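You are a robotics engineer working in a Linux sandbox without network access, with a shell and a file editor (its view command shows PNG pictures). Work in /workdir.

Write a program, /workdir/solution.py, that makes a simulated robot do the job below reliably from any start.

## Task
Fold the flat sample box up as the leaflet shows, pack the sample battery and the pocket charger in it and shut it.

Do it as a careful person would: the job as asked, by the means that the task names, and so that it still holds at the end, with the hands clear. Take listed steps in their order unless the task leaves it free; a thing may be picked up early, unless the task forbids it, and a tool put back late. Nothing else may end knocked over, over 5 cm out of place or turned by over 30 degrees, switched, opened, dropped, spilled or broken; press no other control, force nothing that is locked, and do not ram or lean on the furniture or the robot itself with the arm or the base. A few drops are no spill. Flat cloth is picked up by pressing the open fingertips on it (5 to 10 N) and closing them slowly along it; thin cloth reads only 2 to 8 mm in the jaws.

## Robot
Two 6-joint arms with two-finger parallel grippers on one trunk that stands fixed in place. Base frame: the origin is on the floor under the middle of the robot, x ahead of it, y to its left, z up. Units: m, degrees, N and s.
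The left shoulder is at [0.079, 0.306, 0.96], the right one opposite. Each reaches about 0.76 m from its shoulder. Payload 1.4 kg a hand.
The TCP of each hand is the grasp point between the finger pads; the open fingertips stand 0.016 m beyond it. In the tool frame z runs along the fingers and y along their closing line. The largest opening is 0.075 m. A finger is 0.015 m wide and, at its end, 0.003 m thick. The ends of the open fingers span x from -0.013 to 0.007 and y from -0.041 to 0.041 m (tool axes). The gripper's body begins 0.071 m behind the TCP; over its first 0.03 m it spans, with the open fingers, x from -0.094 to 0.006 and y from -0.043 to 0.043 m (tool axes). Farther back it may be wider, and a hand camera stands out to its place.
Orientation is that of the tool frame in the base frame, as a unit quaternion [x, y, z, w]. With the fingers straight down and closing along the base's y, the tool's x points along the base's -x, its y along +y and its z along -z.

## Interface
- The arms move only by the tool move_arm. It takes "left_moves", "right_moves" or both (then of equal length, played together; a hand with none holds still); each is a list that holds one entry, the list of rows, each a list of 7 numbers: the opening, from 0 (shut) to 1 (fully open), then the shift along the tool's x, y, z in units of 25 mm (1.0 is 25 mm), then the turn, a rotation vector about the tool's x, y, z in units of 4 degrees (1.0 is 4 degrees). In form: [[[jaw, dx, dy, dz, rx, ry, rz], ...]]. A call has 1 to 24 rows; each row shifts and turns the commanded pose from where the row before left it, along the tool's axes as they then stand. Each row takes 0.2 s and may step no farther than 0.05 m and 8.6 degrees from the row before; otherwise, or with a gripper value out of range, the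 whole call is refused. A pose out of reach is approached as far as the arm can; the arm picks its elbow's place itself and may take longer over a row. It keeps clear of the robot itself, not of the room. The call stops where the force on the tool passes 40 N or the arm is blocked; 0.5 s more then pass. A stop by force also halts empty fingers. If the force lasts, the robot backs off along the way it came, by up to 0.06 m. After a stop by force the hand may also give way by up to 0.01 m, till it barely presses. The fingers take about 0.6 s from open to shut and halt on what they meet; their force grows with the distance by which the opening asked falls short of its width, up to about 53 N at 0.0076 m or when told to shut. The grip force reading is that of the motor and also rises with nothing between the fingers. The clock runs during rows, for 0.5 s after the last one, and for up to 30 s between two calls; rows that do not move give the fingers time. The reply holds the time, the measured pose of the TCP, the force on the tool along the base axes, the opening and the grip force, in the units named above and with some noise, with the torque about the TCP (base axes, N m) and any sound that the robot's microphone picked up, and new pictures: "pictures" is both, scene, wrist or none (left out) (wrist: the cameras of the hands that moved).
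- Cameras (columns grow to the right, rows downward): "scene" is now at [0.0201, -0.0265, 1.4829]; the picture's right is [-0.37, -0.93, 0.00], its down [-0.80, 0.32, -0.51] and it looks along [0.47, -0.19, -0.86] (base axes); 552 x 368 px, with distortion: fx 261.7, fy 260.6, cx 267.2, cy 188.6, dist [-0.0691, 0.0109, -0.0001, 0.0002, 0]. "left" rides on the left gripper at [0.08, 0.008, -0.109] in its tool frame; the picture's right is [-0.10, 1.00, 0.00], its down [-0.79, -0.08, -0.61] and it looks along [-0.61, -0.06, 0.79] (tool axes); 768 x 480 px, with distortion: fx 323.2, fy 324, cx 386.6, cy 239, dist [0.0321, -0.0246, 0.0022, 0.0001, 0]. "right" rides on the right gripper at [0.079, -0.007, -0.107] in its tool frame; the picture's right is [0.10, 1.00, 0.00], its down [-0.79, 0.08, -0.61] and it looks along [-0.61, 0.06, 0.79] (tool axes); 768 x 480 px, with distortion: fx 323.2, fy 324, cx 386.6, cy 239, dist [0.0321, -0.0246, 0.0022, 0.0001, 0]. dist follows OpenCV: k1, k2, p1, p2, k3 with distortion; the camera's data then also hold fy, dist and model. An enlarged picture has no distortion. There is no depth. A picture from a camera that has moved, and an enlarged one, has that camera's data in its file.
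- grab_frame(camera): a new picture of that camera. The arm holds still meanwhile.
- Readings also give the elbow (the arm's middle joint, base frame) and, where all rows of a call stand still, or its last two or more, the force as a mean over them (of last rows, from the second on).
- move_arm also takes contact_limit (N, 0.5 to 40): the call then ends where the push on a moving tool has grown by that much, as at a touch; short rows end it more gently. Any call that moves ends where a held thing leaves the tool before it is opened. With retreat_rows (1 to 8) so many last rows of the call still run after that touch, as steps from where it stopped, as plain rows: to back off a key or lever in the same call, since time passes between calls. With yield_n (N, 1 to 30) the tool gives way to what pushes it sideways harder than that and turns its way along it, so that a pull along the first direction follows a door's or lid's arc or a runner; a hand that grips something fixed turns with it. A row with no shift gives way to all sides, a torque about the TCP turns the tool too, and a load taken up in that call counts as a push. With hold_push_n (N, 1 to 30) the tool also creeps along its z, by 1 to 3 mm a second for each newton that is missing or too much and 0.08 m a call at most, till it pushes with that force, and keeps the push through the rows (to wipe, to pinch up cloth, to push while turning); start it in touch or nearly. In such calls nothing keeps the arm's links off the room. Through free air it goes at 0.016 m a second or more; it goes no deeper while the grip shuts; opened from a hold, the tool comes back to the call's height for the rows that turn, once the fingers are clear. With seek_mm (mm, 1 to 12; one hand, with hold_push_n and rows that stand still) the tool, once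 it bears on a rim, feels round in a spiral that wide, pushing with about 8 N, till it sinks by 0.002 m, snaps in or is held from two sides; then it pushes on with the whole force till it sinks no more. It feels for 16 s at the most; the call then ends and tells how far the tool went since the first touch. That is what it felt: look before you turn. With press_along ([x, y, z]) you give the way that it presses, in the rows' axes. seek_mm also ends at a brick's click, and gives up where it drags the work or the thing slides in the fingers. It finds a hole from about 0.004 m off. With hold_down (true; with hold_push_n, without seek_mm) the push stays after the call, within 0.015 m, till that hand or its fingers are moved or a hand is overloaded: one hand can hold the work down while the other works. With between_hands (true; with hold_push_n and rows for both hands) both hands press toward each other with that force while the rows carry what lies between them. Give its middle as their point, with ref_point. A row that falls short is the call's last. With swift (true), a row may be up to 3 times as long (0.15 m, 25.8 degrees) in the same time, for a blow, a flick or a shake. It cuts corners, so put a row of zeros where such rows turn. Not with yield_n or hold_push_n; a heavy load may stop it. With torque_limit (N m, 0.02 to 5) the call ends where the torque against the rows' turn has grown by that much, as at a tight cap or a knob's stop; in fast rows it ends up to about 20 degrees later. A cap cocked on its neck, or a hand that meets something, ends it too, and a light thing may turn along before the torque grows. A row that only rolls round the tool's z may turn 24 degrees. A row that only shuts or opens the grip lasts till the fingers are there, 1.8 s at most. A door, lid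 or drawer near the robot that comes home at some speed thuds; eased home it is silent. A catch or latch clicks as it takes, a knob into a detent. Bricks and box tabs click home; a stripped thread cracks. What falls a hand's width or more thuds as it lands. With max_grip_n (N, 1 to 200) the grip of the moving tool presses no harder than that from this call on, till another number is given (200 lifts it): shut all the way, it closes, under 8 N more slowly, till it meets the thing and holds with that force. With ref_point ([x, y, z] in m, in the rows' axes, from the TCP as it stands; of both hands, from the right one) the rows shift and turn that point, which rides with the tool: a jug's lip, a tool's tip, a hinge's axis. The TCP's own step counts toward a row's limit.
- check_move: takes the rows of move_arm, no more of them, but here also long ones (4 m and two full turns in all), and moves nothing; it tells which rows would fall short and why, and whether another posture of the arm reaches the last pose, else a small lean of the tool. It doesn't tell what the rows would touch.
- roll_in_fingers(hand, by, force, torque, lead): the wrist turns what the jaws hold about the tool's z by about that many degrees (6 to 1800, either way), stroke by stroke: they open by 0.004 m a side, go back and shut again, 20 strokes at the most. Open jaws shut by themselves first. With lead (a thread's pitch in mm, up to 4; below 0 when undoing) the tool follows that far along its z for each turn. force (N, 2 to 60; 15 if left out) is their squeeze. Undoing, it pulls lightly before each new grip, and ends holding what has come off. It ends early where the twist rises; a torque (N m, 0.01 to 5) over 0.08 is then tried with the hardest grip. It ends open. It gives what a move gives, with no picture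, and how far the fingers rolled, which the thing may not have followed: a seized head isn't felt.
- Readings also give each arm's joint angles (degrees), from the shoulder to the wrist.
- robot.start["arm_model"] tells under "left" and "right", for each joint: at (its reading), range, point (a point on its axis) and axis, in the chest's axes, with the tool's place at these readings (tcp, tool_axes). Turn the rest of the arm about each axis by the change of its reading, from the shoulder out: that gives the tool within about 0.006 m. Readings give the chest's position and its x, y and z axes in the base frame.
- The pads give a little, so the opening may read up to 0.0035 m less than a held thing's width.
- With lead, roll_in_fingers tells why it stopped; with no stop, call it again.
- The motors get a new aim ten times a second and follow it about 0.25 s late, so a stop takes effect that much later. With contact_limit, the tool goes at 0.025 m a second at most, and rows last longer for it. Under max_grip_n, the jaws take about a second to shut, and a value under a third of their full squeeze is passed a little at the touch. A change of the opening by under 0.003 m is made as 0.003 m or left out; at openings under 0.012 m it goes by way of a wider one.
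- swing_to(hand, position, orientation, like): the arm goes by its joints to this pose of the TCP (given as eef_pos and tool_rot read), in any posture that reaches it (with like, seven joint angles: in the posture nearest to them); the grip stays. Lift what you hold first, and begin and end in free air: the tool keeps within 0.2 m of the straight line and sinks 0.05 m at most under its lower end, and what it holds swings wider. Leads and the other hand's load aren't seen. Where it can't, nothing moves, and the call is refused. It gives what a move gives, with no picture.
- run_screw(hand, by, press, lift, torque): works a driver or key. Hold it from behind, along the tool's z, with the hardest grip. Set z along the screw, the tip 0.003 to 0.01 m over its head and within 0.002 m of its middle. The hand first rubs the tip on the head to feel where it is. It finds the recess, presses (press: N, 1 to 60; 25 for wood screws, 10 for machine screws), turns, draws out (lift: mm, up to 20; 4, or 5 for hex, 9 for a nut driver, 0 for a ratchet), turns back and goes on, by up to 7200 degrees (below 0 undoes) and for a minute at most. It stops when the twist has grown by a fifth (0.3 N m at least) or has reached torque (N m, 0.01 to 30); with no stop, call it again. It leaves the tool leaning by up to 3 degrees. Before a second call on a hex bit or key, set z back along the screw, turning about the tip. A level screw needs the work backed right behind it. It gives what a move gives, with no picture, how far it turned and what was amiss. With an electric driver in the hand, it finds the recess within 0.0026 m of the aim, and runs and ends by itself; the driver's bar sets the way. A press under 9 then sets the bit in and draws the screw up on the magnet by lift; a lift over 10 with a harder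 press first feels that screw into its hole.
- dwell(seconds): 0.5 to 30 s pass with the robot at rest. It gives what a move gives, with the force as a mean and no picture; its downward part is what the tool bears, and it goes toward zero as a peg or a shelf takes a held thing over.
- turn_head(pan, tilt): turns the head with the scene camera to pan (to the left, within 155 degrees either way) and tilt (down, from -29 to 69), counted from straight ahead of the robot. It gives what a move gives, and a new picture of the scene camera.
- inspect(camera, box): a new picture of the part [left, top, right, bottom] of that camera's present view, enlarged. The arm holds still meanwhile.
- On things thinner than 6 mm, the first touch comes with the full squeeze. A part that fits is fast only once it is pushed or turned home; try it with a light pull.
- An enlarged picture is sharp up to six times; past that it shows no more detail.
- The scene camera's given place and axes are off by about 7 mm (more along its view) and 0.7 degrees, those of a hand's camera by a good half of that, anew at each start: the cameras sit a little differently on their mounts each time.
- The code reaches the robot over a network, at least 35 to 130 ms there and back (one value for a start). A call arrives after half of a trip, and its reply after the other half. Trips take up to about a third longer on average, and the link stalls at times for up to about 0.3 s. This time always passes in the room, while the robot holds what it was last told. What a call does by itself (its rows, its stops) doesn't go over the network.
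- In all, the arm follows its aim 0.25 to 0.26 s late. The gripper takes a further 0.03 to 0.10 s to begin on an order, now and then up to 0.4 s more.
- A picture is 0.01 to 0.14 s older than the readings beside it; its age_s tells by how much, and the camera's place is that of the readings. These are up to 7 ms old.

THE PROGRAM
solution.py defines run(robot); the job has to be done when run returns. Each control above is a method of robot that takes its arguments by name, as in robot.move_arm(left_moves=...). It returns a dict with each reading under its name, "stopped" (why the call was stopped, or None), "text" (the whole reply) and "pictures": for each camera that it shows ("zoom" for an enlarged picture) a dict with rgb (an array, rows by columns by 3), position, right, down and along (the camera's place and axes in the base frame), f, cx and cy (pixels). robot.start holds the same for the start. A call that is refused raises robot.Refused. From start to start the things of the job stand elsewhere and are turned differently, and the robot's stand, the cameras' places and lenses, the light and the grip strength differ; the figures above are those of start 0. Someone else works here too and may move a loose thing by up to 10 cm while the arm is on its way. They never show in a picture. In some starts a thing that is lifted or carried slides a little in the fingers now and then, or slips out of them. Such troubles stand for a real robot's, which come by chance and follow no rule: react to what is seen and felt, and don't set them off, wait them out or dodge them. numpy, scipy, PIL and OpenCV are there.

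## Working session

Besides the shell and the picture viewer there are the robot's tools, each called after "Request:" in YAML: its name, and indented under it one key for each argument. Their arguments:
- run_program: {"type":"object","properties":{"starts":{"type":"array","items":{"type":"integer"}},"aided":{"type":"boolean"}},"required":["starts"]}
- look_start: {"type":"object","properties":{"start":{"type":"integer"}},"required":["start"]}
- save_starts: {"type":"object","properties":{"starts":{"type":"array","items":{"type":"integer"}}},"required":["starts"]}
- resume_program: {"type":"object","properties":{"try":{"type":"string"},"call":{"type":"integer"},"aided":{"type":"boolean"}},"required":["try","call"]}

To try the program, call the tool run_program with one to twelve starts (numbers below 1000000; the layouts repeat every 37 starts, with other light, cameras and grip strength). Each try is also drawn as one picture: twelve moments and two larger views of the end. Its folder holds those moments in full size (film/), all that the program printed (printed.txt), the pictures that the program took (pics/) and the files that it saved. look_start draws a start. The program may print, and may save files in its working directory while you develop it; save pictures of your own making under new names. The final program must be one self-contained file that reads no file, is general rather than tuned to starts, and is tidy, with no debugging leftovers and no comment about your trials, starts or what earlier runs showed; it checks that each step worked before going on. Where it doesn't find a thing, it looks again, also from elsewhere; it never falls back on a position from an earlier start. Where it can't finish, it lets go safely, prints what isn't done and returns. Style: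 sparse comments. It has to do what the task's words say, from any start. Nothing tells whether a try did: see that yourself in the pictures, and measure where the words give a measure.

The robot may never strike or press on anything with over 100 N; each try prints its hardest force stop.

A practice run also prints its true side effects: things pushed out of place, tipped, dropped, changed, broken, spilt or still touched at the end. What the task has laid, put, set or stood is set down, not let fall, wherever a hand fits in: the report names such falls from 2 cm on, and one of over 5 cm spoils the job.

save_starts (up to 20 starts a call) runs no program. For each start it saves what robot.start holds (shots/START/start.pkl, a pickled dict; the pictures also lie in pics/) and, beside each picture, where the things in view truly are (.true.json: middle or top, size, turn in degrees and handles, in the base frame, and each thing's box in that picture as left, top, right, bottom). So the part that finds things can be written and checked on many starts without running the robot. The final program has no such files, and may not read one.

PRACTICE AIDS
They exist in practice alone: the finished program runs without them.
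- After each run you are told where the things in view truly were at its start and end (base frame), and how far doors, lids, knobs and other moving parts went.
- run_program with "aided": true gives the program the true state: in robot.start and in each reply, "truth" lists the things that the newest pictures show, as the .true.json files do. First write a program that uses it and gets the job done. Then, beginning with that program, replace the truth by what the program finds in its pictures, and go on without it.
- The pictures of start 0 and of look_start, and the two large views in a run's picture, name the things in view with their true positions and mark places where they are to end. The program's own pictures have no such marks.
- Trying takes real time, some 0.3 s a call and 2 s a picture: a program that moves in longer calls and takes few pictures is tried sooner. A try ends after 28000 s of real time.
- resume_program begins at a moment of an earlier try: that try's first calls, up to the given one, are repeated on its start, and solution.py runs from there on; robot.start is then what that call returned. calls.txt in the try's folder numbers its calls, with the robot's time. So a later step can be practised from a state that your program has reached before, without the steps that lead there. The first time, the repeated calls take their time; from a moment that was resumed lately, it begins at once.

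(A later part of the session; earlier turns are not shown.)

```bash
cd /workdir && cat src/c_box.py src/e_cell.py
```

```text
Panel = collections.namedtuple('Panel', 'parent hinge axis outline')
CARD = 0.0015  # half the card's thickness
FRONT = ('front wall', 'wall top', 'inner wall')
BACK = ('back wall', 'lid', 'flap')
TRAY = FRONT + ('far side', 'near side', 'far front ear', 'near front ear')
WALLS = TRAY + ('far back ear', 'near back ear')


def part(kind, sx):
    return ('far ' if sx > 0 else 'near ') + kind


def lineage(name):
    return [name] + lineage(PANELS[name].parent) if name != 'floor' else []


def cut_panels():
    """The flat blank about the middle of its floor: x to the far side, y to the lid."""
    panels = {}

    def add(name, parent, outward, corners):
        outline = np.c_[cv2.convexHull(np.float32(corners))[:, 0], np.zeros(len(corners))] / 1e3
        hinge = outward * (outline @ outward).min()
        panels[name] = Panel(parent, hinge, cross(outward, Z), outline)

    for name, parent, (y0, y1), (x0, x1) in (
            ('floor', None, (-66.5, 66.5), (86.5, 86.5)),
            ('front wall', 'floor', (-66.5, -124.7), (88, 88)),
            ('wall top', 'front wall', (-124.7, -131.6), (86.5, 86.5)),
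            ('inner wall', 'wall top', (-131.6, -189.2), (83.7, 81.2)),
            ('back wall', 'floor', (66.5, 124.4), (86.3, 86.3)),
            ('lid', 'back wall', (124.4, 247.5), (82.4, 82.4)),
            ('flap', 'lid', (247.5, 297.8), (76.8, 65.4))):
        add(name, parent, Y * np.sign(y1), [(x0, y0), (x1, y1), (-x1, y1), (-x0, y0)])
    side = np.array([(86.5, -63.3), (144.5, -63.3), (144.5, 63.3), (86.5, 63.3)])
    ear = np.array([(90, 63.3), (142.8, 63.3), (142.8, 104), (133, 124), (90, 124)])
    wing = np.array([(82, 132), (91.5, 133.5), (103, 142), (115.5, 158), (131, 185), (131, 222),
                     (82, 241)])
    for sx in (1, -1):
        add(part('side', sx), 'floor', X * sx, side * [sx, 1])
        add(part('front ear', sx), part('side', sx), -Y, ear * [sx, -1])
        add(part('back ear', sx), part('side', sx), Y, ear * [sx, 1])
        add(part('wing', sx), 'lid', X * sx, wing * [sx, 1])
    return panels


def edge_samples(outline, step, trim):
    """Points along an anticlockwise outline, their outward normals and the lengths they cover."""
    samples = []
    for a, b in zip(outline, np.roll(outline, -1, 0)):
        length = np.linalg.norm(b - a)
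        if length > 0.009:
            count, along = max(2, int(length / step)), (b - a) / length
            samples += [(a + along * u, cross(along, Z), length / count)
                        for u in np.linspace(trim, length - trim, count)]
    return [np.array(column) for column in zip(*samples)]


def area_samples(outline, step=0.016):
    low, high = outline.min(0), outline.max(0)
    xs, ys = (np.linspace(a, b, int((b - a) / step) + 2) for a, b in zip(low[:2], high[:2]))
    polygon = np.float32(outline[:, :2])
    return np.array([(x, y, 0) for x in xs for y in ys
                     if cv2.pointPolygonTest(polygon, (x, y), True) > -0.003])


PANELS = cut_panels()
EDGES = {name: edge_samples(panel.outline, 0.009, 0.004) for name, panel in PANELS.items()}
AREAS = {name: area_samples(panel.outline) for name, panel in PANELS.items()}
HALF_OUTLINE = np.array([
    (32, -189.2), (34, -192.4), (62, -192.4), (64, -189.2), (81.2, -189.2), (83.7, -131.6),
    (88, -126.5), (90, -124), (133, -124), (142.8, -104), (142.8, -64.3), (144.5, -64.3),
    (144.5, 64.3), (142.8, 64.3), (142.8, 104), (133, 124), (90, 124), (86.3, 125.6), (82.4, 132),
    (91.5, 133.5), (103, 142), (115.5, 158), (131, 185), (131, 222), (82.4, 241), (82.4, 248.7),
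    (76.8, 248.7), (65.4, 297.8)]) @ np.eye(3)[:2] / 1e3
OUTLINE = edge_samples(np.r_[HALF_OUTLINE, HALF_OUTLINE[::-1] * [-1, 1, 1]], 0.004, 0.003)


class Box:
    """The box at a place (x, y, yaw) with its creases at given angles."""

    def __init__(self, place, angles=()):
        self.place, self.B = np.array(place, float), rot(Z, place[2])
        self.angles = {**dict.fromkeys(PANELS, 0.0), **dict(angles)}
        self.frames = {None: (self.B, vec(*place[:2], TABLE + CARD))}

    def __getitem__(self, name):
        return self.angles[name]

    def moved(self, place):
        return Box(place, self.angles)

    def bent(self, names, *angles):
        names = [names] if isinstance(names, str) else names
        return Box(self.place, {**self.angles, **dict(zip(names, angles))})

    def bend_to(self, other):
        return sum(abs(other[name] - self[name]) for name in PANELS)

    def frame(self, name):
        if name not in self.frames:
            panel = PANELS[name]
            R, origin = self.frame(panel.parent)
            S = R @ rot(panel.axis, self[name]) if self[name] else R
            self.frames[name] = S, origin + (R - S) @ panel.hinge
        return self.frames[name]

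    def axes(self, name):
        return self.frame(name)[0].T

    def put(self, name, points):
        R, origin = self.frame(name)
        return origin + points @ R.T

    def at(self, name, x, y, z=0):
        return self.put(name, vec(x, y, z))

    def local(self, points):
        return (points - self.at('floor', 0, 0)) @ self.B

    def cloud(self, names=PANELS):
        points = np.concatenate([self.put(name, AREAS[name]) for name in names])
        return np.c_[points, np.zeros(len(points))]

    def solids(self, names=PANELS):
        outlines = {name: PANELS[name].outline for name in names}
        return [self.put(name, np.r_[outline + CARD * Z, outline - CARD * Z])
                for name, outline in outlines.items()]

    def visible_edges(self, eye):
        """Points on the panels' edges that no other panel hides, with a step along each edge."""
        points = np.concatenate([self.put(name, EDGES[name][0]) for name in PANELS])
        steps = np.concatenate([cross(Z, normal) * length[:, None] @ self.axes(name)
                                for name, (_, normal, length) in EDGES.items()])
        seen = np.ones(len(points), bool)
        for name, (rim, normal, _) in EDGES.items():
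            R, origin = self.frame(name)
            local, viewer = (points - origin) @ R, (eye - origin) @ R
            behind = np.flatnonzero(local[:, 2] * np.sign(viewer[2]) < -0.002)
            local = local[behind]
            hits = local + (viewer - local) * local[:, 2:] / (local[:, 2:] - viewer[2])
            seen[behind[(hits @ normal.T < (rim * normal).sum(1)).all(1)]] = False
        return points[seen], steps[seen]


class Item:
    """A thing to pack: its size (length, width, height), and its place along the box's x."""

    def __init__(self, name, size, blue, berth):
        self.name, self.size, self.blue, self.berth = name, vec(*size), blue, berth
        self.place, self.packed = None, False

    def moved(self, place):
        item = copy.copy(self)
        item.place = place
        return item

    def near(self, other, distance):
        return other is not None and np.linalg.norm((other.place - self.place)[:2]) < distance

    def in_berth(self, box):
        return self.moved(vec(*box.at('floor', self.berth, 0.004)[:2], box.place[2] + 90))

    def put(self, fractions):
        fractions = np.array(list(fractions))
        return vec(*self.place[:2], TABLE) + fractions * self.size @ rot(Z, self.place[2]).T

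    def top(self):
        return self.put([(0, 0, 1)])[0]

    def solids(self):
        return [self.put(itertools.product((-0.5, 0.5), (-0.5, 0.5), (0, 1)))]

    def cloud(self):
        points = self.put(itertools.product(np.linspace(-0.5, 0.5, 5), (-0.5, 0, 0.5), [1]))
        return np.c_[points, np.zeros(len(points))]
WHOLE_TABLE = (0.1, -0.7), (0.9, 0.7)


class Cell(Rig):
    """The rig with its cameras, and what it knows of the box, the items and the table."""

    def __init__(self, robot):
        super().__init__(robot)
        self.box = self.table = self.pan = self.overview = None
        self.items = [Item('battery', (0.085, 0.05, 0.017), True, -0.034),
                      Item('charger', (0.068, 0.044, 0.018), False, 0.036)]
        self.head_error, self.pressed = (ZERO, np.eye(3)), False

    def placed_items(self, but=None):
        return [item.in_berth(self.box) if item.packed else item for item in self.items
                if item.place is not None and not (but and but.name == item.name)]

    def obstacles(self, but=None):
        if self.table is None:
            return super().obstacles()
        clouds = [thing.cloud() for thing in [self.box] + self.placed_items(but)]
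        return np.concatenate(clouds + [self.table.wall])

    def face(self, pan):
        if pan != self.pan:
            reply = self.call('turn_head', pan=pan, tilt=60)
            self.pan, self.overview = pan, Picture(reply['pictures']['scene'], self.arms)

    def head_picture(self, low, high):
        """An enlarged picture of that part of the table."""
        corners = self.overview.project(
            np.array([(x, y, TABLE) for x, y in itertools.product(*zip(low, high))]))
        size = self.overview.size
        half = size / 2 * np.clip((np.ptp(corners, axis=0) / size).max(), 0.17, 1)
        middle = np.clip((corners.min(0) + corners.max(0)) / 2, half, size - half)
        frame = np.r_[middle - half, middle + half].round().astype(int).tolist()
        reply = self.call('inspect', camera='scene', box=frame)
        picture = Picture(reply['pictures']['zoom'], self.arms)
        (shift, turn), axes = self.head_error, picture.axes
        return picture.moved(axes @ shift, axes @ turn @ axes.T)

    def hand_picture(self, arm):
        picture = Picture(self.call('grab_frame', camera=arm.name)['pictures'][arm.name], self.arms)
        if arm.jaw == 1 and (mount := picture.mount_error(arm)) is not None:
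            arm.mounts += [mount] if np.abs(mount).max() < 0.015 else []
        tip, R = arm.real()
        turn, mount = R @ arm.R.T, np.median(arm.mounts or [ZERO], 0)
        position = tip - R @ (TIP + mount) + turn @ (picture.position - arm.p)
        return picture.moved(position - picture.position, turn)

    def view(self, low, high, scale, arm=None):
        picture = self.hand_picture(arm) if arm else self.head_picture(low, high)
        return TopView(picture, low, high, scale)

    def lookouts(self):
        """Brings one camera after the other to bear on the table; None stands for the head's."""
        for pan in (0, 25, -25):
            self.face(pan)
            yield None
        for arm in self.arms:
            self.travel({arm: Pose(vec(0.33, 0.24 * arm.side, 0.99), tool(-20 * arm.side), 0)})
            yield arm
            self.park()

    def around_box(self):
        corners = np.array([self.box.at('floor', x, y)
                            for x in (-0.17, 0.17) for y in (-0.22, 0.33)])
        return corners.min(0)[:2] - [0, 0.02], corners.max(0)[:2] + [0.07, 0.02]

    def box_view(self):
        self.face(0)
        view = self.view(*self.around_box(), 0.001)
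        view.card[view.covered(self.placed_items(), 0.012) & (view.card < 0)] = 0
        return view

    def feel_card(self, arm):
        if arm.width < 0.0009:
            raise Hitch('the card is not between the fingers')

    def see(self, *groups):
        """Measures the box anew; the creases in groups may have any angle by now."""
        loose = {parent for group in groups for name in group for parent in lineage(name)}
        if self.clicks >= 2:
            self.box = self.box.bent(TRAY, 90, 81, 98, 90, 90, 90, 90)
            loose, groups = loose - set(TRAY), [group for group in groups if group[0] not in TRAY]
        elif FRONT in groups:
            loose |= set(TRAY)
        lookouts = self.lookouts()
        while True:
            view = self.box_view()
            box = view.fit(self.box, loose, groups)
            if view.agreement(box, view.card) > 0.78:
                roll = box['wall top'] + box['inner wall']
                top = min(0.6 * roll, 81)
                self.box = box.bent(FRONT[1:], top, roll - top)
                return
            if (arm := next(lookouts, False)) is False:
                raise Hitch('the box is not to be seen')
            view = self.view(*WHOLE_TABLE, 0.004, arm)
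            yaws = self.box.place[2] + np.arange(-48, 49, 6)
            self.box = view.settle(view.locate(self.box, view.card, yaws, 0.34), view.card)
            self.park()

    def spot(self, item, arm=None, radius=0.1):
        """The item as a close look near its supposed place shows it, or None."""
        view = self.view(item.place[:2] - radius, item.place[:2] + radius, 0.0015, arm)
        evidence = view.looks_like(item, self.box)
        item = view.settle(view.locate(item, evidence, range(0, 180, 10), 0.08), evidence)
        return item if view.shows(item, evidence) else None

    def find(self, item):
        self.face(0)
        guess, item.place = item.moved(item.place), None
        if guess.place is not None and guess.near(found := self.spot(guess), 0.03):
            item.place = found.place
            return
        for arm in self.lookouts():
            view = self.view(*WHOLE_TABLE, 0.004, arm)
            evidence = view.looks_like(item, self.box)
            for _ in range(3):
                guess = view.locate(item.moved(vec(0.45, 0, 0)), evidence, range(0, 180, 15), 0.08)
                if guess.near(found := self.spot(guess, arm), 0.03):
                    item.place = found.place
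                    return
                evidence[np.linalg.norm(view.grid - guess.place[:2], axis=2) < 0.06] = -1
        raise Hitch(f'the {item.name} is not to be seen')

    def survey(self):
        """Finds the blank, the items and the table. A lid lying to the right mirrors the world."""
        for arm in self.lookouts():
            view = self.view(*WHOLE_TABLE, 0.004, arm)
            box = view.locate(Box((0.42, 0, 0)), view.card, range(-180, 180, 6), 0.34)
            self.box = view.settle(box, view.card)
            if view.agreement(self.box, view.card) > 0.7:
                break
        else:
            raise Hitch('the flat box is not to be seen')
        x, y, yaw = self.box.place
        if abs(yaw) > 90:
            self.left, self.right, self.pan = self.right, self.left, None
            self.box = Box((x, -y, wrap(180 - yaw)))
            for arm in self.arms:
                arm.mirror()
        self.park()
        self.head_error = ZERO, np.eye(3)
        self.see()
        picture = self.head_picture(*self.around_box())
        if fit := picture.align(self.box, (8, 5, 4, 3, 3, 3)):
            self.head_error = ((fit[0].position - picture.position) @ picture.axes,
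                               picture.axes.T @ fit[0].axes)
        for item in self.items:
            self.find(item)
        self.face(0)
        self.table = Table(self.view(*WHOLE_TABLE, 0.004), [self.box] + self.items)

    def approach(self, goals):
        """Brings the hands up to the box, and checks that it still lies where it was seen."""
        self.travel(goals)
        view = self.box_view()
        box = view.refine(self.box, [], 2)
        if (np.abs(box.place - self.box.place) > (0.008, 0.008, 4)).any():
            raise Hitch('the box has moved')

    def sight(self, arm, pose):
        """Learns the arm's error from its camera's picture of the flat blank."""
        self.approach({arm: pose})
        picture, (tip, R) = self.hand_picture(arm), arm.real()
        view = TopView(picture, *self.around_box(), 0.004)
        seen = view.settle(self.box, view.card)
        turn = self.box.B @ seen.B.T
        eye = self.box.at('floor', 0, 0) + turn @ (picture.position - seen.at('floor', 0, 0))
        guess = picture.moved(eye - picture.position, turn)
        if fit := guess.align(self.box, (30, 20, 12, 8, 5, 4, 3, 3)):
            turn = fit[0].axes @ picture.axes.T
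            lever, J = turn @ (tip - picture.position), np.eye(6)
            J[:3, 3:] = cross(np.eye(3), lever).T
            noise = 0.16 * J @ np.linalg.inv(fit[1] + 1e-3 * np.eye(6)) @ J.T
            arm.learn(fit[0].position + lever, turn @ R, noise)

    def calibrate(self, count):
        spots = (((-0.05, 0.14, 0.08), -30, 0), ((-0.08, 0.04, 0.08), -75, 30),
                 ((0.06, 0.03, 0.06), -60, 15), ((-0.06, 0.09, 0.05), 0, 20),
                 ((-0.02, 0.11, 0.05), -100, 15), ((-0.02, 0.08, 0.09), -45, 10))
        for arm in self.arms:
            for offset, azimuth, tilt in spots[arm.sightings:] + spots[:arm.sightings]:
                if arm.sightings < count:
                    tip = self.box.at('floor', 0, 0.04) + vec(*offset) * [1, arm.side, 1]
                    tip[0] = np.clip(tip[0], 0.3, min(0.46, self.table.wall[:, 0].min() - 0.11))
                    poses = [Pose(point, tool(azimuth * arm.side, tilt), 1)
                             for point in np.linspace(tip, (0.35, 0.2 * arm.side, tip[2]), 12)]
                    self.sight(arm, roomy(poses, lambda pose: leeway(self, {arm: [pose]})))
            self.park()


class Rehearsal:
    """Stands in for the cell, to tell the least room that an action has with the box at a place."""
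    other = Rig.other

    def __init__(self, cell, place, action):
        self.left, self.right, self.table, self.clicks = cell.left, cell.right, cell.table, 0
        self.box, self.joints, self.jaws, self.bodies = cell.box.moved(place), {}, {}, {}
        self.swept = [self.box.cloud()]
        self.rooms = [gap(self.swept[0], self.table.wall) - 0.012,
                      place[0] - self.table.edge - 0.05]
        action(self)
        self.least = min(self.rooms)

    def wait(self, *_):
        pass

    feel_card = expect = wait

    def approach(self, goals):
        self.go({arm: [pose] for arm, pose in goals.items()})

    def go(self, ways, **_):
        for poses in itertools.zip_longest(*ways.values()):
            for arm, pose in zip(ways, poses):
                if pose:
                    self.take(arm, pose)
            if len(self.bodies) == 2:
                self.rooms.append(arms_gap(*self.bodies.values()) + 0.004)

    def track(self, ways, *_):
        self.go(ways)
        return dict.fromkeys(ways, ZERO)

    def take(self, arm, pose):
        q, miss = arm.solve(pose.tip, pose.R, self.joints.get(arm))
        self.joints[arm], command = q, arm.loaded(q, pose)
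        self.jaws[arm] = self.jaws.get(arm, 0) if pose.jaw is None else pose.jaw
        true, believed = self.bodies[arm] = arm.body(q, self.jaws[arm], command)
        self.swept.append(true[SOLID][true[SOLID, 2] - true[SOLID, 3] < TABLE + 0.03])
        self.rooms += [arm.slack(q, command) - miss, trunk_gap(believed) - 0.018,
                       gap(true[SOLID], self.table.wall)]
        x, _, z = pose.tip + pose.R @ pose.at - (self.table.edge, 0, TABLE)
        if pose.force[2] < -5:
            self.rooms.append(x + (0.03 if z > 0.02 else -0.004))
        elif pose.force[2] < 0 and z < 0.005:
            self.rooms.append(abs(x + 0.004) - 0.014)


def leeway(cell, ways):
    """The least room that the arms have along these ways."""
    rehearsal = Rehearsal(cell, cell.box.place, lambda stand_in: stand_in.go(ways))
    return min(rehearsal.rooms[2:])


def roomy(options, space, enough=0.015):
    """The first option that leaves space enough, or else the one that leaves most."""
    tried = []
    for option in options:
        tried.append((space(option), option))
        if tried[-1][0] >= enough:
            break
    return max(tried, key=lambda pair: pair[0])[1]
```

```bash
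cd /workdir && cat src/f_folds.py
```

```text
class Hold:
    """A hand that keeps the box in place, by pressing on its floor or by gripping a side."""

    def __init__(self, cell, arm, panel, point, R, box=None):
        self.cell, self.arm, self.panel, box = cell, arm, panel, box or cell.box
        self.pose = Pose(box.at('floor', *point), box.B @ R, 0)
        self.wide = 0 if panel == 'floor' else 0.5 if box[panel] > 73 else 0.85

    def make_room(self, work, shapes):
        """Varies the pose to keep clear of the other hand's work and of the box in these shapes."""
        if isinstance(self.cell, Rehearsal):
            return
        arm, other, B, start = self.arm, self.cell.other(self.arm), self.cell.box.B, self.pose
        bodies = [other.body(q, jaw, command) for q, command, jaw in self.cell.legs(other, work)]
        bodies = [np.concatenate(balls) for balls in zip(*bodies)]
        names = [name for name in PANELS if name not in ('floor', self.panel)]
        obstacles = np.concatenate([box.cloud(names) for box in shapes] + [self.cell.table.wall])
        seed = arm.solve(start.tip, start.R)[0]

        def varied(x):
            shift, turn = B[:, :2] @ x[:2] / 100, expm(B @ x[2:] / 8)
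            return Pose(start.tip + shift, turn @ start.R, 0, -10 * Z)

        def score(x):
            pose = varied(x)
            q, miss = arm.solve(pose.tip, pose.R, seed)
            command = arm.loaded(q, pose)
            space = room(arm.body(q, 0, command), bodies, obstacles)
            return min(space, 0.015, arm.slack(q, command)) - miss - 0.0004 * x @ x

        freedom = np.eye(5) if self.panel == 'floor' else np.eye(5)[1:3]
        self.pose = varied(climb(score, np.zeros(5), freedom, 2)[0]).but()

    def hover(self):
        if self.panel == 'floor':
            return self.pose.but(0.03 * Z)
        return self.pose.but(0.035 * (Z - 0.5 * self.pose.R[:, 2]), self.wide)

    def pressed(self, press, pull=ZERO):
        return self.pose.but(force=pull - press * Z)

    def land(self, press):
        pose = self.pose
        if self.panel == 'floor':
            way = [pose.but(0.02 * Z), pose.but(0.01 * Z), pose, pose]
        else:
            way = [pose.but(jaw=self.wide), pose.but(jaw=0.2), pose.but(jaw=0.2), pose, pose, pose]
        self.cell.go({self.arm: way + [self.pressed(press / 3), self.pressed(press)]})

    def leave(self):
        opened = self.pose.but(jaw=self.wide)
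        self.cell.go({self.arm: [self.pose, self.pose, opened, opened, self.hover()]})


def side_hold(cell, sx, box=None):
    return Hold(cell, cell.right, part('side', sx), (0.0865 * sx, -0.021, 0.04), tool(90, 43), box)


def floor_hold(cell, x, y, R):
    return Hold(cell, cell.left, 'floor', (x, y, CARD), R)


class Lever:
    """The pad of an open hand's outer finger, which wedges up the free edge of a flat panel."""

    def __init__(self, box, outward, azimuth, rim):
        self.u, self.B, self.azimuth, self.rim = box.B @ outward, box.B, azimuth, rim
        self.along = box.B @ rot(Z, azimuth) @ X

    def pad(self, point, force=ZERO, corner=-1, rock=-2, yaw=9, ramp=6, jaw=1):
        u = self.u
        lean = rot(cross(u, Z), -ramp) @ rot(cross(u, self.along), yaw)
        R = lean @ self.B @ tool(self.azimuth, rock)
        at = vec(0.0075 * corner, jaw * OPENING / 2 * np.sign(u @ R[:, 1]), 0)
        return Pose(point, R, jaw, force, at)

    def under(self, angle, depth, force=ZERO, jaw=1, rock=30):
        point = self.rim(angle) - depth * (Z + 0.15 * self.u) - 0.013 * self.along
        return self.pad(point, force, 1, rock, -6, min(12, 4 + angle / 5), jaw)

    def wedge(self, push, lift, angles):
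        """One corner of the pad lifts the edge by friction, then the other rolls in under it."""
        u, rim = self.u, self.rim
        out, force = rim(0) + 0.008 * u, lift * Z - push * u
        landing = [self.pad(out + 0.03 * Z, rock=10), self.pad(out + 0.012 * Z, rock=2),
                   self.pad(out), self.pad(out, -3 * Z), self.pad(out, -3 * Z),
                   self.pad(rim(0), -3 * u - 2 * Z)]
        return landing + [self.pad(rim(0), -push * u - Z)] * 2, [
            self.pad(rim(angles[0]), force, rock=0), self.pad(rim(angles[1]), force, rock=25),
            self.pad(rim(angles[2]), force, rock=25, yaw=-9)]

    def lift(self, hold, press, push, lift, angles, way, shapes, height):
        """Gets under the edge, which is at that height, and takes it along way: (angle, pose)."""
        cell, arm = hold.cell, hold.cell.other(hold.arm)
        landing, rolling = self.wedge(push, lift, angles)
        if height > TABLE + 0.022:
            start = min(range(90), key=lambda angle: abs(self.rim(angle)[2] - height))
            ready = self.under(start, 0.014).but(0.014 * self.u)
            landing, rolling = [ready.but(0.035 * Z), ready], []
            way = [(angle, pose) for angle, pose in way if angle > start] or way[-1:]
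        way = rolling + [pose for _, pose in way]
        hold.make_room(landing + way, shapes)
        cell.approach({hold.arm: hold.hover(), arm: landing[0]})
        hold.land(press)
        pulls = [hold.pressed(press, self.u * (-0.6 * pose.force @ self.u))
                 for pose in landing + way]
        for pose, pull in zip(landing[1:], pulls[1:]):  # one by one, so that each comes to rest
            cell.go({arm: [pose], hold.arm: [pull]})
        cell.go({arm: way, hold.arm: pulls[len(landing):]}, **GENTLY)


def side_holder(cell, sx):
    if sx > 0:
        return floor_hold(cell, -0.056, -0.002, tool(-48, 30, 45))
    return floor_hold(cell, 0.002, 0.032, tool(-115, 27, -82))


def lift_side(cell, sx):
    box, arm, side, hold = cell.box, cell.right, part('side', sx), side_holder(cell, sx)
    lever = Lever(box, X * sx, 90, lambda a: box.bent(side, a).at(side, 0.1445 * sx, -0.025, -CARD))

    def push(angle, share=1):
        (s, c), u = sincos(angle), lever.u
        if angle < 50:
            force = -6 * u + max(-1, 3.5 - angle / 12) * Z
        else:
            force = 3.2 * (c * Z * 0.5 - s * u)
        return lever.under(angle, min(0.009, 0.005 + angle / 12e3), force * share,
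                           1 if angle < 70 else 0.4, min(35, 22 + angle / 4))

    way = [(angle, push(angle)) for angle in (25, 42, 58, 74, 88, 100, 110, 116)]
    lever.lift(hold, 15, 7, 3, (5, 10, 12), way, [box.bent(side, 116)], lever.rim(box[side])[2])
    cell.wait(3)
    free = push(72, 0)
    cell.go({arm: [push(104, 0), push(88, 0), free, free.but(0.05 * Z)],
             hold.arm: [hold.pressed(12)]})
    hold.leave()


def set_side(cell, sx):
    """Bends a side far past upright, so that it stands nearly upright by itself."""
    box, arm, side, hold = cell.box, cell.right, part('side', sx), side_holder(cell, sx)
    u = box.B[:, 0] * sx

    def push(angle, force=0):
        bent = box.bent(side, angle)
        outward, _, normal = bent.axes(side)
        R = rot(cross(u, Z), -np.interp(angle, (90, 130), (15, 5))) @ box.B @ tool(90, 35)
        return Pose(bent.at(side, 0.1265 * sx, -0.03, -CARD), R, 0,
                    force * (normal - 0.2 * sx * outward * (angle > 100)),
                    vec(0.0075, -0.003 * np.sign(u @ R[:, 1]), 0))

    ready = push(60).but(u * max(0.008, 0.058 * sincos(box[side])[1] - 0.01))
    way = list(map(push, (70, 90, 105, 120, 130, 140, 148, 152), (3, 3, 3, 4, 5, 6, 6, 6)))
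    hold.make_room([ready] + way, [box.bent(side, 138)])
    cell.approach({hold.arm: hold.hover(), arm: ready.but(0.04 * Z)})
    hold.land(12)
    cell.go({arm: [ready] + way, hold.arm: [hold.pressed(12, 2 * u)]}, step=0.012)
    cell.wait(12)
    free = push(70)
    cell.go({arm: [push(angle) for angle in range(140, 65, -15)] + [free, free.but(0.05 * Z)],
             hold.arm: [hold.pressed(12)]}, step=0.015)
    hold.leave()
    cell.box = box.bent(side, 81)


def crease(hold, take, away, bend, ease, shapes):
    """Grips a panel by its faces, bends it well past its goal, lets it set, and eases it back."""
    cell, arm = hold.cell, hold.cell.other(hold.arm)
    leave = ease[-1].but(-0.045 * ease[-1].R[:, 2])
    hold.make_room([take.but(away), take] + bend + [leave], shapes)
    cell.approach({hold.arm: hold.hover(), arm: take.but(away)})
    hold.land(9)
    cell.go({arm: [take] + [bend[0].but(jaw=0.25)] * 2 + [bend[0]] * 4})
    cell.feel_card(arm)
    cell.go({arm: bend}, step=0.015)
    cell.wait(10)
    cell.go({arm: ease + ease[-1:] + [leave]})
    hold.leave()


def eased(grip, goal):
    steps = ((goal, 0.1), (135, 0.1), (120, 0.2), (105, 0.2), (92, 0.3), (90, 0.4))
    return [grip(angle).but(jaw=jaw) for angle, jaw in steps]


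def fold_ear(cell, end, sx):
    box, side, ear = cell.box, part('side', sx), part('front ear' if end < 0 else 'back ear', sx)
    if end > 0:
        hold, upright, lean = side_hold(cell, -sx), 90, 4 if sx > 0 else -14
    elif sx > 0:
        hold, upright, lean = floor_hold(cell, -0.016, 0.049, tool(-74, 42, 21)), 87, 0
    else:
        hold, upright, lean = floor_hold(cell, 0.012, 0.05, tool(-92, 41, -58)), 87, 0

    def grip(angle, wall=upright):
        point = box.bent((side, ear), wall, angle).at(ear, 0.1235 * sx, 0.108 * end)
        up, away, _ = box.bent((side, ear), upright, max(angle, first)).axes(ear) * sx
        return Pose(point, tool_axes(away * end, -up) @ rot(Y, lean), PINCH)

    first = max(box[ear], 25 if end > 0 > sx else 12)
    bend = [grip(angle) for angle in np.linspace(first, 152, 11)]
    ease = eased(grip, 152) + [grip(90, box[side]).but(jaw=0.4)]
    take = grip(box[ear], box[side]).but(jaw=0.5)
    crease(hold, take, -0.035 * take.R[:, 2], bend, ease, [box.bent(ear, 90), box.bent(ear, 150)])


def lift_front(cell):
    box, arm, hold = cell.box, cell.right, floor_hold(cell, 0, 0.025, tool(-90, 46, -65))

    def rim(angle):
        give = min(11, angle / 2)
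        return box.bent(FRONT, angle, give, give).at('inner wall', 0.015, -0.1892, -CARD)

    def push(angle):
        force = sincos(angle + 15)[1] * Z - 2.5 * lever.u
        return lever.under(angle, min(0.014, 0.005 + angle / 5e3), force, 1 if angle < 45 else 0.5)

    lever = Lever(box, -Y, 0, rim)
    way = [(angle, push(angle)) for angle in (15, 25, 35, 50, 65, 78, 84)]
    lever.lift(hold, 12, 4.5, 1.5, (2, 4, 5), way, [box.bent(FRONT, 90, 10, 10)],
               box.at('inner wall', 0, -0.1892)[2])
    cell.wait(5)
    ease = [lever.under(angle, 0.012, jaw=0.5) for angle in (75, 60, 45, 35)]
    cell.go({arm: ease + [ease[-1].but(0.06 * Z)], hold.arm: [hold.pressed(12)]}, step=0.015)
    hold.leave()


def roll_front(cell):
    """Rolls the inner wall in over the ears, and presses its tabs home."""
    box, arm = cell.box, cell.right
    hold = Hold(cell, cell.left, 'far side', (0.086, 0.03, 0.034), tool(-90, 36))
    front, rolled = box['front wall'], box['wall top'] + box['inner wall']
    beside = min(-0.109, -0.094 - 0.058 * sincos(max(box['near side'], 55))[1])

    def push(wall, roll, force=0, inward=0, span=None, lean=0):
        """One finger on the inner wall; the other a span away, or else beside the near side."""
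        roll = max(roll, rolled)
        top, reach = min(90, 0.78 * roll), np.interp(roll, (108, 150), (0.032, 0.04))
        bent = box.bent(FRONT, wall, top, roll - top)
        point = bent.at('inner wall', beside + 0.063, -0.1316 - reach, -0.003)
        if span is None:
            here = box.local(point)
            outside = vec(beside, here[1] - 0.005, max(0.045, here[2] - 0.04))
            span = here - outside - inward * (vec(-0.085, -0.041, 0.045) - outside)
        y, width = unit(span), np.linalg.norm(span)
        down = unit(y * y[2] - Z)
        force = bent.axes('inner wall')[2] * force + box.B[:, 0] * inward
        return Pose(point, box.B @ tool_axes(cross(y, down), down) @ rot(Y, -lean),
                    min(1, width / OPENING), force, vec(0.005 * y[0], width / 2, 0))

    def at_wall(x, z, jaw=0, rock=0, press=0):
        R = box.B @ rot(X, rock) @ tool(0, 15)
        return Pose(box.at('floor', x, -0.062, z), R, jaw, -press * Z)

    def pinch(jaw=0, rock=0, press=0):
        return at_wall(-0.046, 0.02, jaw, rock, press)

    def press(x, force):
        return [at_wall(x, z, 0, 0, share * force) for z, share in (
            (0.08, 0), (0.08, 0), (0.068, 0), (0.06, 0), (0.06, 0.25), (0.06, 0.6), (0.06, 0.6),
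            (0.06, 1), (0.06, 1), (0.06, 1), (0.06, 0), (0.08, 0))]

    ready = push(front - 5, 0)
    lead = [ready.but(-0.03 * box.bent(FRONT[0], front - 5).axes('inner wall')[2]), ready,
            push(max(front, 65), 10, 1.5)]
    capture = [push(90, *stage) for stage in ((15, 3), (26, 4), (37, 4.3), (48, 4.5), (58, 4.5))]
    # The hand's other finger brings the near side upright before the wall wraps its ear.
    capture += [push(90, 60, 4.5, inward) for inward in (0.5, 1, 1)]
    capture += [push(90, *stage, 1) for stage in ((70, 5), (82, 5.5), (95, 5.5), (108, 5.5))]
    swing = [push(90, 108, 5.5, 0, vec(*span) / 1e3, lean) for *span, lean in (
        (62, 16, 6, 0), (68, 28, -12, 0), (48, 56, -12, 8), (0, 75, 0, 15))]
    roll = [push(90, angle, 5, 0, width * Y, 15)
            for angle, width in ((128, 0.075), (150, 0.068), (165, 0.045))]
    # Rocking the pinch lifts the tabs over the floor; rocking it back sinks them in their slots.
    seat = [pinch(0, 10)] * 8 + [pinch(0, -17, 8)] * 4 + [pinch(0.4, -17, 8)] * 3
    seat += [at_wall(-0.046, 0.03, 0.4), at_wall(-0.046, 0.08, 0.4)]
    if front > 78 and front + rolled > 245:
        lead, capture, swing, roll = [at_wall(-0.046, 0.08, 0.6)], [], [], [pinch(0.6)]
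    hold.make_room(lead + capture + swing + roll + seat[::3] + press(-0.02, 20)[::4],
                   [box.bent(FRONT, 90, 50, 15)])
    cell.approach({hold.arm: hold.hover(), arm: lead[0]})
    hold.land(9)
    cell.go({arm: lead, hold.arm: [hold.pressed(11, -2.5 * box.B[:, 1])]}, **GENTLY)
    if capture:
        extra = cell.track({arm: capture}, 3, box.B[:, 0])[arm] * Z / 2
        cell.go({arm: [pose.but(force=pose.force + extra) for pose in swing]}, **GENTLY)
        cell.expect(arm, swing[-1])
        cell.wait(5)
    cell.go({arm: roll + [pinch()] * 8, hold.arm: [hold.pressed(9)]}, **GENTLY)
    cell.feel_card(arm)
    cell.expect(arm, pinch())
    cell.go({arm: seat}, **GENTLY)
    for x, force in ((-0.02, 20), (-0.045, 22), (-0.01, 26)):
        if cell.clicks < 2:
            cell.go({arm: press(x, force)}, step=0.012)
    hold.leave()


def lift_lid(cell):
    """Raises the flap's edge far enough for a finger to pass under it."""
    box, arm, hold = cell.box, cell.left, side_hold(cell, -1)

    def rim(angle):
        give = min(0.6 * angle, 22)
        return box.bent(BACK, angle, give, give / 3).at('flap', 0.015, 0.2978, -CARD)

    def push(angle):
        force = sincos(angle + 15)[1] * Z - 2 * lever.u
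        return lever.under(angle, min(0.014, 0.005 + angle / 3e3), force)

    lever = Lever(box, Y, 0, rim)
    way = [(angle, push(angle)) for angle in (11, 19, 27, 34)]
    lever.lift(hold, 10, 4.5, 1.5, (1.5, 3.1, 3.8), way, [box], box.at('flap', 0, 0.2978)[2])
    cell.wait(8)
    ease = [lever.under(angle, 0.012).but(0.01 * lever.u) for angle in (27, 19, 8)]
    ease.append(ease[-1].but(0.02 * lever.u + 0.05 * Z))
    cell.go({arm: ease, hold.arm: [hold.pressed(10)]}, step=0.015)
    hold.leave()


def flap_grip(box, rock, pitch=0):
    point = box.at('flap', 0, 0.272)
    point[2] = max(point[2], TABLE + 0.022)
    angle = max(box['flap'], pitch - box['back wall'] - box['lid'])
    across, outward, _ = box.bent('flap', angle).axes('flap')
    return Pose(point, tool_axes(-across, -outward) @ rot(Y, -rock), PINCH)


def fold_back(cell):
    box = cell.box

    def grip(back, lid):
        return flap_grip(box.bent(BACK, back, lid, 0), 20, 30)

    take = flap_grip(box, 20, 30).but(jaw=0.55)
    way = [grip(back, lid) for back, lid in ((20, 14), (35, 10), (50, 8), (65, 6), (80, 5), (91, 4))
           if back > box['back wall']]
    bend = [take.but(jaw=PINCH)] + [pose.but(force=-1.5 * pose.R[:, 2]) for pose in way]
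    ease = [grip(back, 5) for back in (78, 66, 54)] + [grip(50, 5).but(jaw=0.5)]
    crease(side_hold(cell, -1), take, 0.04 * box.axes('flap')[1], bend, ease, [box])


def fold_wing(cell, sx):
    box, wing = cell.box, part('wing', sx)
    first, goal, lean = max(box[wing], 12 if sx > 0 else 25), 154, 9

    def grip(angle):
        back = np.interp(angle, (first, first + 40), (box['back wall'], max(box['back wall'], 50)))
        raised = box.bent('back wall', back)
        outward, along, normal = raised.bent(wing, max(angle, first)).axes(wing)
        R = rot(cross(outward * sx, -along), lean) @ tool_axes(-outward * sx, -along)
        return Pose(raised.bent(wing, angle).at(wing, 0.118 * sx, 0.208), R, PINCH)

    take = grip(box[wing]).but(jaw=0.6)
    bend = [grip(angle) for angle in np.linspace(first, goal, 10)]
    crease(side_hold(cell, -1), take, 0.045 * box.axes(wing)[1], bend, eased(grip, goal), [box])


def fold_flap(cell):
    box = cell.box

    def grip(angle):
        back = min(box['back wall'], 134 - box['lid'] - angle)
        return flap_grip(box.bent(('back wall', 'flap'), back, angle), 30)

    take = grip(box['flap']).but(jaw=0.6)
    bend = [grip(angle) for angle in np.linspace(box['flap'], 106, 9)]
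    ease = [grip(90), grip(75), grip(62), grip(62).but(jaw=0.5)]
    crease(side_hold(cell, -1), take, 0.04 * box.axes('flap')[1], bend, ease, [box])


def tuck_flap(cell):
    """The left hand swings the lid over and backs the box up; the right one tucks the flap in."""
    box, left, right = cell.box, cell.left, cell.right
    B, ahead = box.B, box.B[:, 1]
    back, lid, flap = (box[name] for name in BACK)

    def swing(back, lid, forward=0, down=0, jaw=1):
        """One finger on the lid; the other comes to lie behind the back wall."""
        point = box.bent(BACK, back, lid).at('lid', 0, 0.1744, -0.003)
        tilt = min(75, 178 - back - np.degrees(np.arcsin(sincos(lid)[0] * 0.05 / 0.078)))
        return Pose(point, B @ rot(X, -tilt) @ tool(0, 5), jaw, -forward * ahead - down * Z,
                    -(0.0015 + jaw * OPENING / 2) * Y)

    def backstop(force=0):
        return Pose(box.at('floor', 0, 0.069, 0.036), B @ rot(X, -75) @ tool(0, 5), 1,
                    -force * ahead, vec(0, 0.039, 0))

    def steady(force=0):
        return Pose(box.at('floor', 0, -0.07, 0.04), B @ rot(X, 62) @ tool(0, 15), 0, ahead * force)

    def corner(lid, flap, force=0, down=0):
        """One finger on the lid and one on the flap."""
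        bent = box.bent(BACK, 90, lid, flap)
        point = bent.at('flap', 0, 0.2805, -0.002)
        span = bent.at('lid', 0, 0.222, -0.003) - point
        width, y = np.linalg.norm(span), unit(span)
        z = unit(y * y[2] - Z)
        return Pose(point, tool_axes(cross(y, z), z) @ rot(Y, -15), width / OPENING,
                    bent.axes('flap')[2] * force - down * Z, vec(0.004, -width / 2, 0))

    def both(pairs):
        return dict(zip((left, right), map(list, zip(*pairs))))

    touch, bent = swing(back, lid, jaw=0), min(max(lid + 10, 34), 50)
    cell.approach({left: touch.but(0.065 * ahead), right: steady().but(-0.025 * ahead)})
    cell.go(both([(touch, steady()), (swing(max(back, 50), lid + 3, 1, -0.5, 0), steady(0.5)),
                  (swing(max(back, 68), bent - 3, 1.8), steady(1)),
                  (swing(88, bent, 2.5, 0.5), steady(1.5))]), **GENTLY)
    extra = cell.track(both([(swing(90, angle, 2.5, down), steady(2))
                             for angle, down in ((46, 2.5), (54, 3.5), (54, 3.5), (54, 3.5))]))
    cell.wait(4)
    above = corner(54, flap).but(0.04 * Z)
    cell.go({left: [swing(90, 54, 0.5, 3.8 - extra[left][2])],
             right: [steady(), steady().but(-0.05 * ahead), above.but(-0.09 * ahead, 0), above,
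                     corner(54, flap)]})
    cell.go(both([(backstop(0.5), corner(55, flap, 0, 1.2))]))
    cell.track(both([(backstop(0.5 + 0.8 * push[2]), corner(*push, 1)) for push in (
        (56, 82, 1.8), (58, 100, 3.2), (59, 112, 3.8), (60, 113, 3.8), (65, 113, 3.8),
        (72, 111, 3.8))]))
    cell.go(both([(backstop(0.5 + push[2]), corner(*push)) for push in (
        (73, 95, 1, 3), (73, 65, 0, 3.5), (78, 45, 0, 4), (83, 35, 0, 4))]), turn=5)
    cell.go({left: [backstop(), backstop().but(0.03 * Z + 0.05 * ahead)]})
    cell.wait(8)
    cell.go({right: [corner(83, 35), corner(83, 35).but(0.05 * Z)]})


def press_lid(cell):
    """One finger presses on the lid; the other meets the wall's top, which stops it level."""
    level = Pose(cell.box.at('floor', 0, -0.051, 0.0595), cell.box.B @ tool(0, 15), 0.3)
    cell.approach({cell.right: level.but(0.06 * Z)})
    way = [level.but(0.012 * Z), level] + [level.but(force=-press * Z) for press in (5, 12, 12)]
    cell.go({cell.right: way}, step=0.012)
    cell.wait(8)
    cell.pressed = True
    cell.go({cell.right: [level, level.but(0.05 * Z)]}, step=0.012)
```

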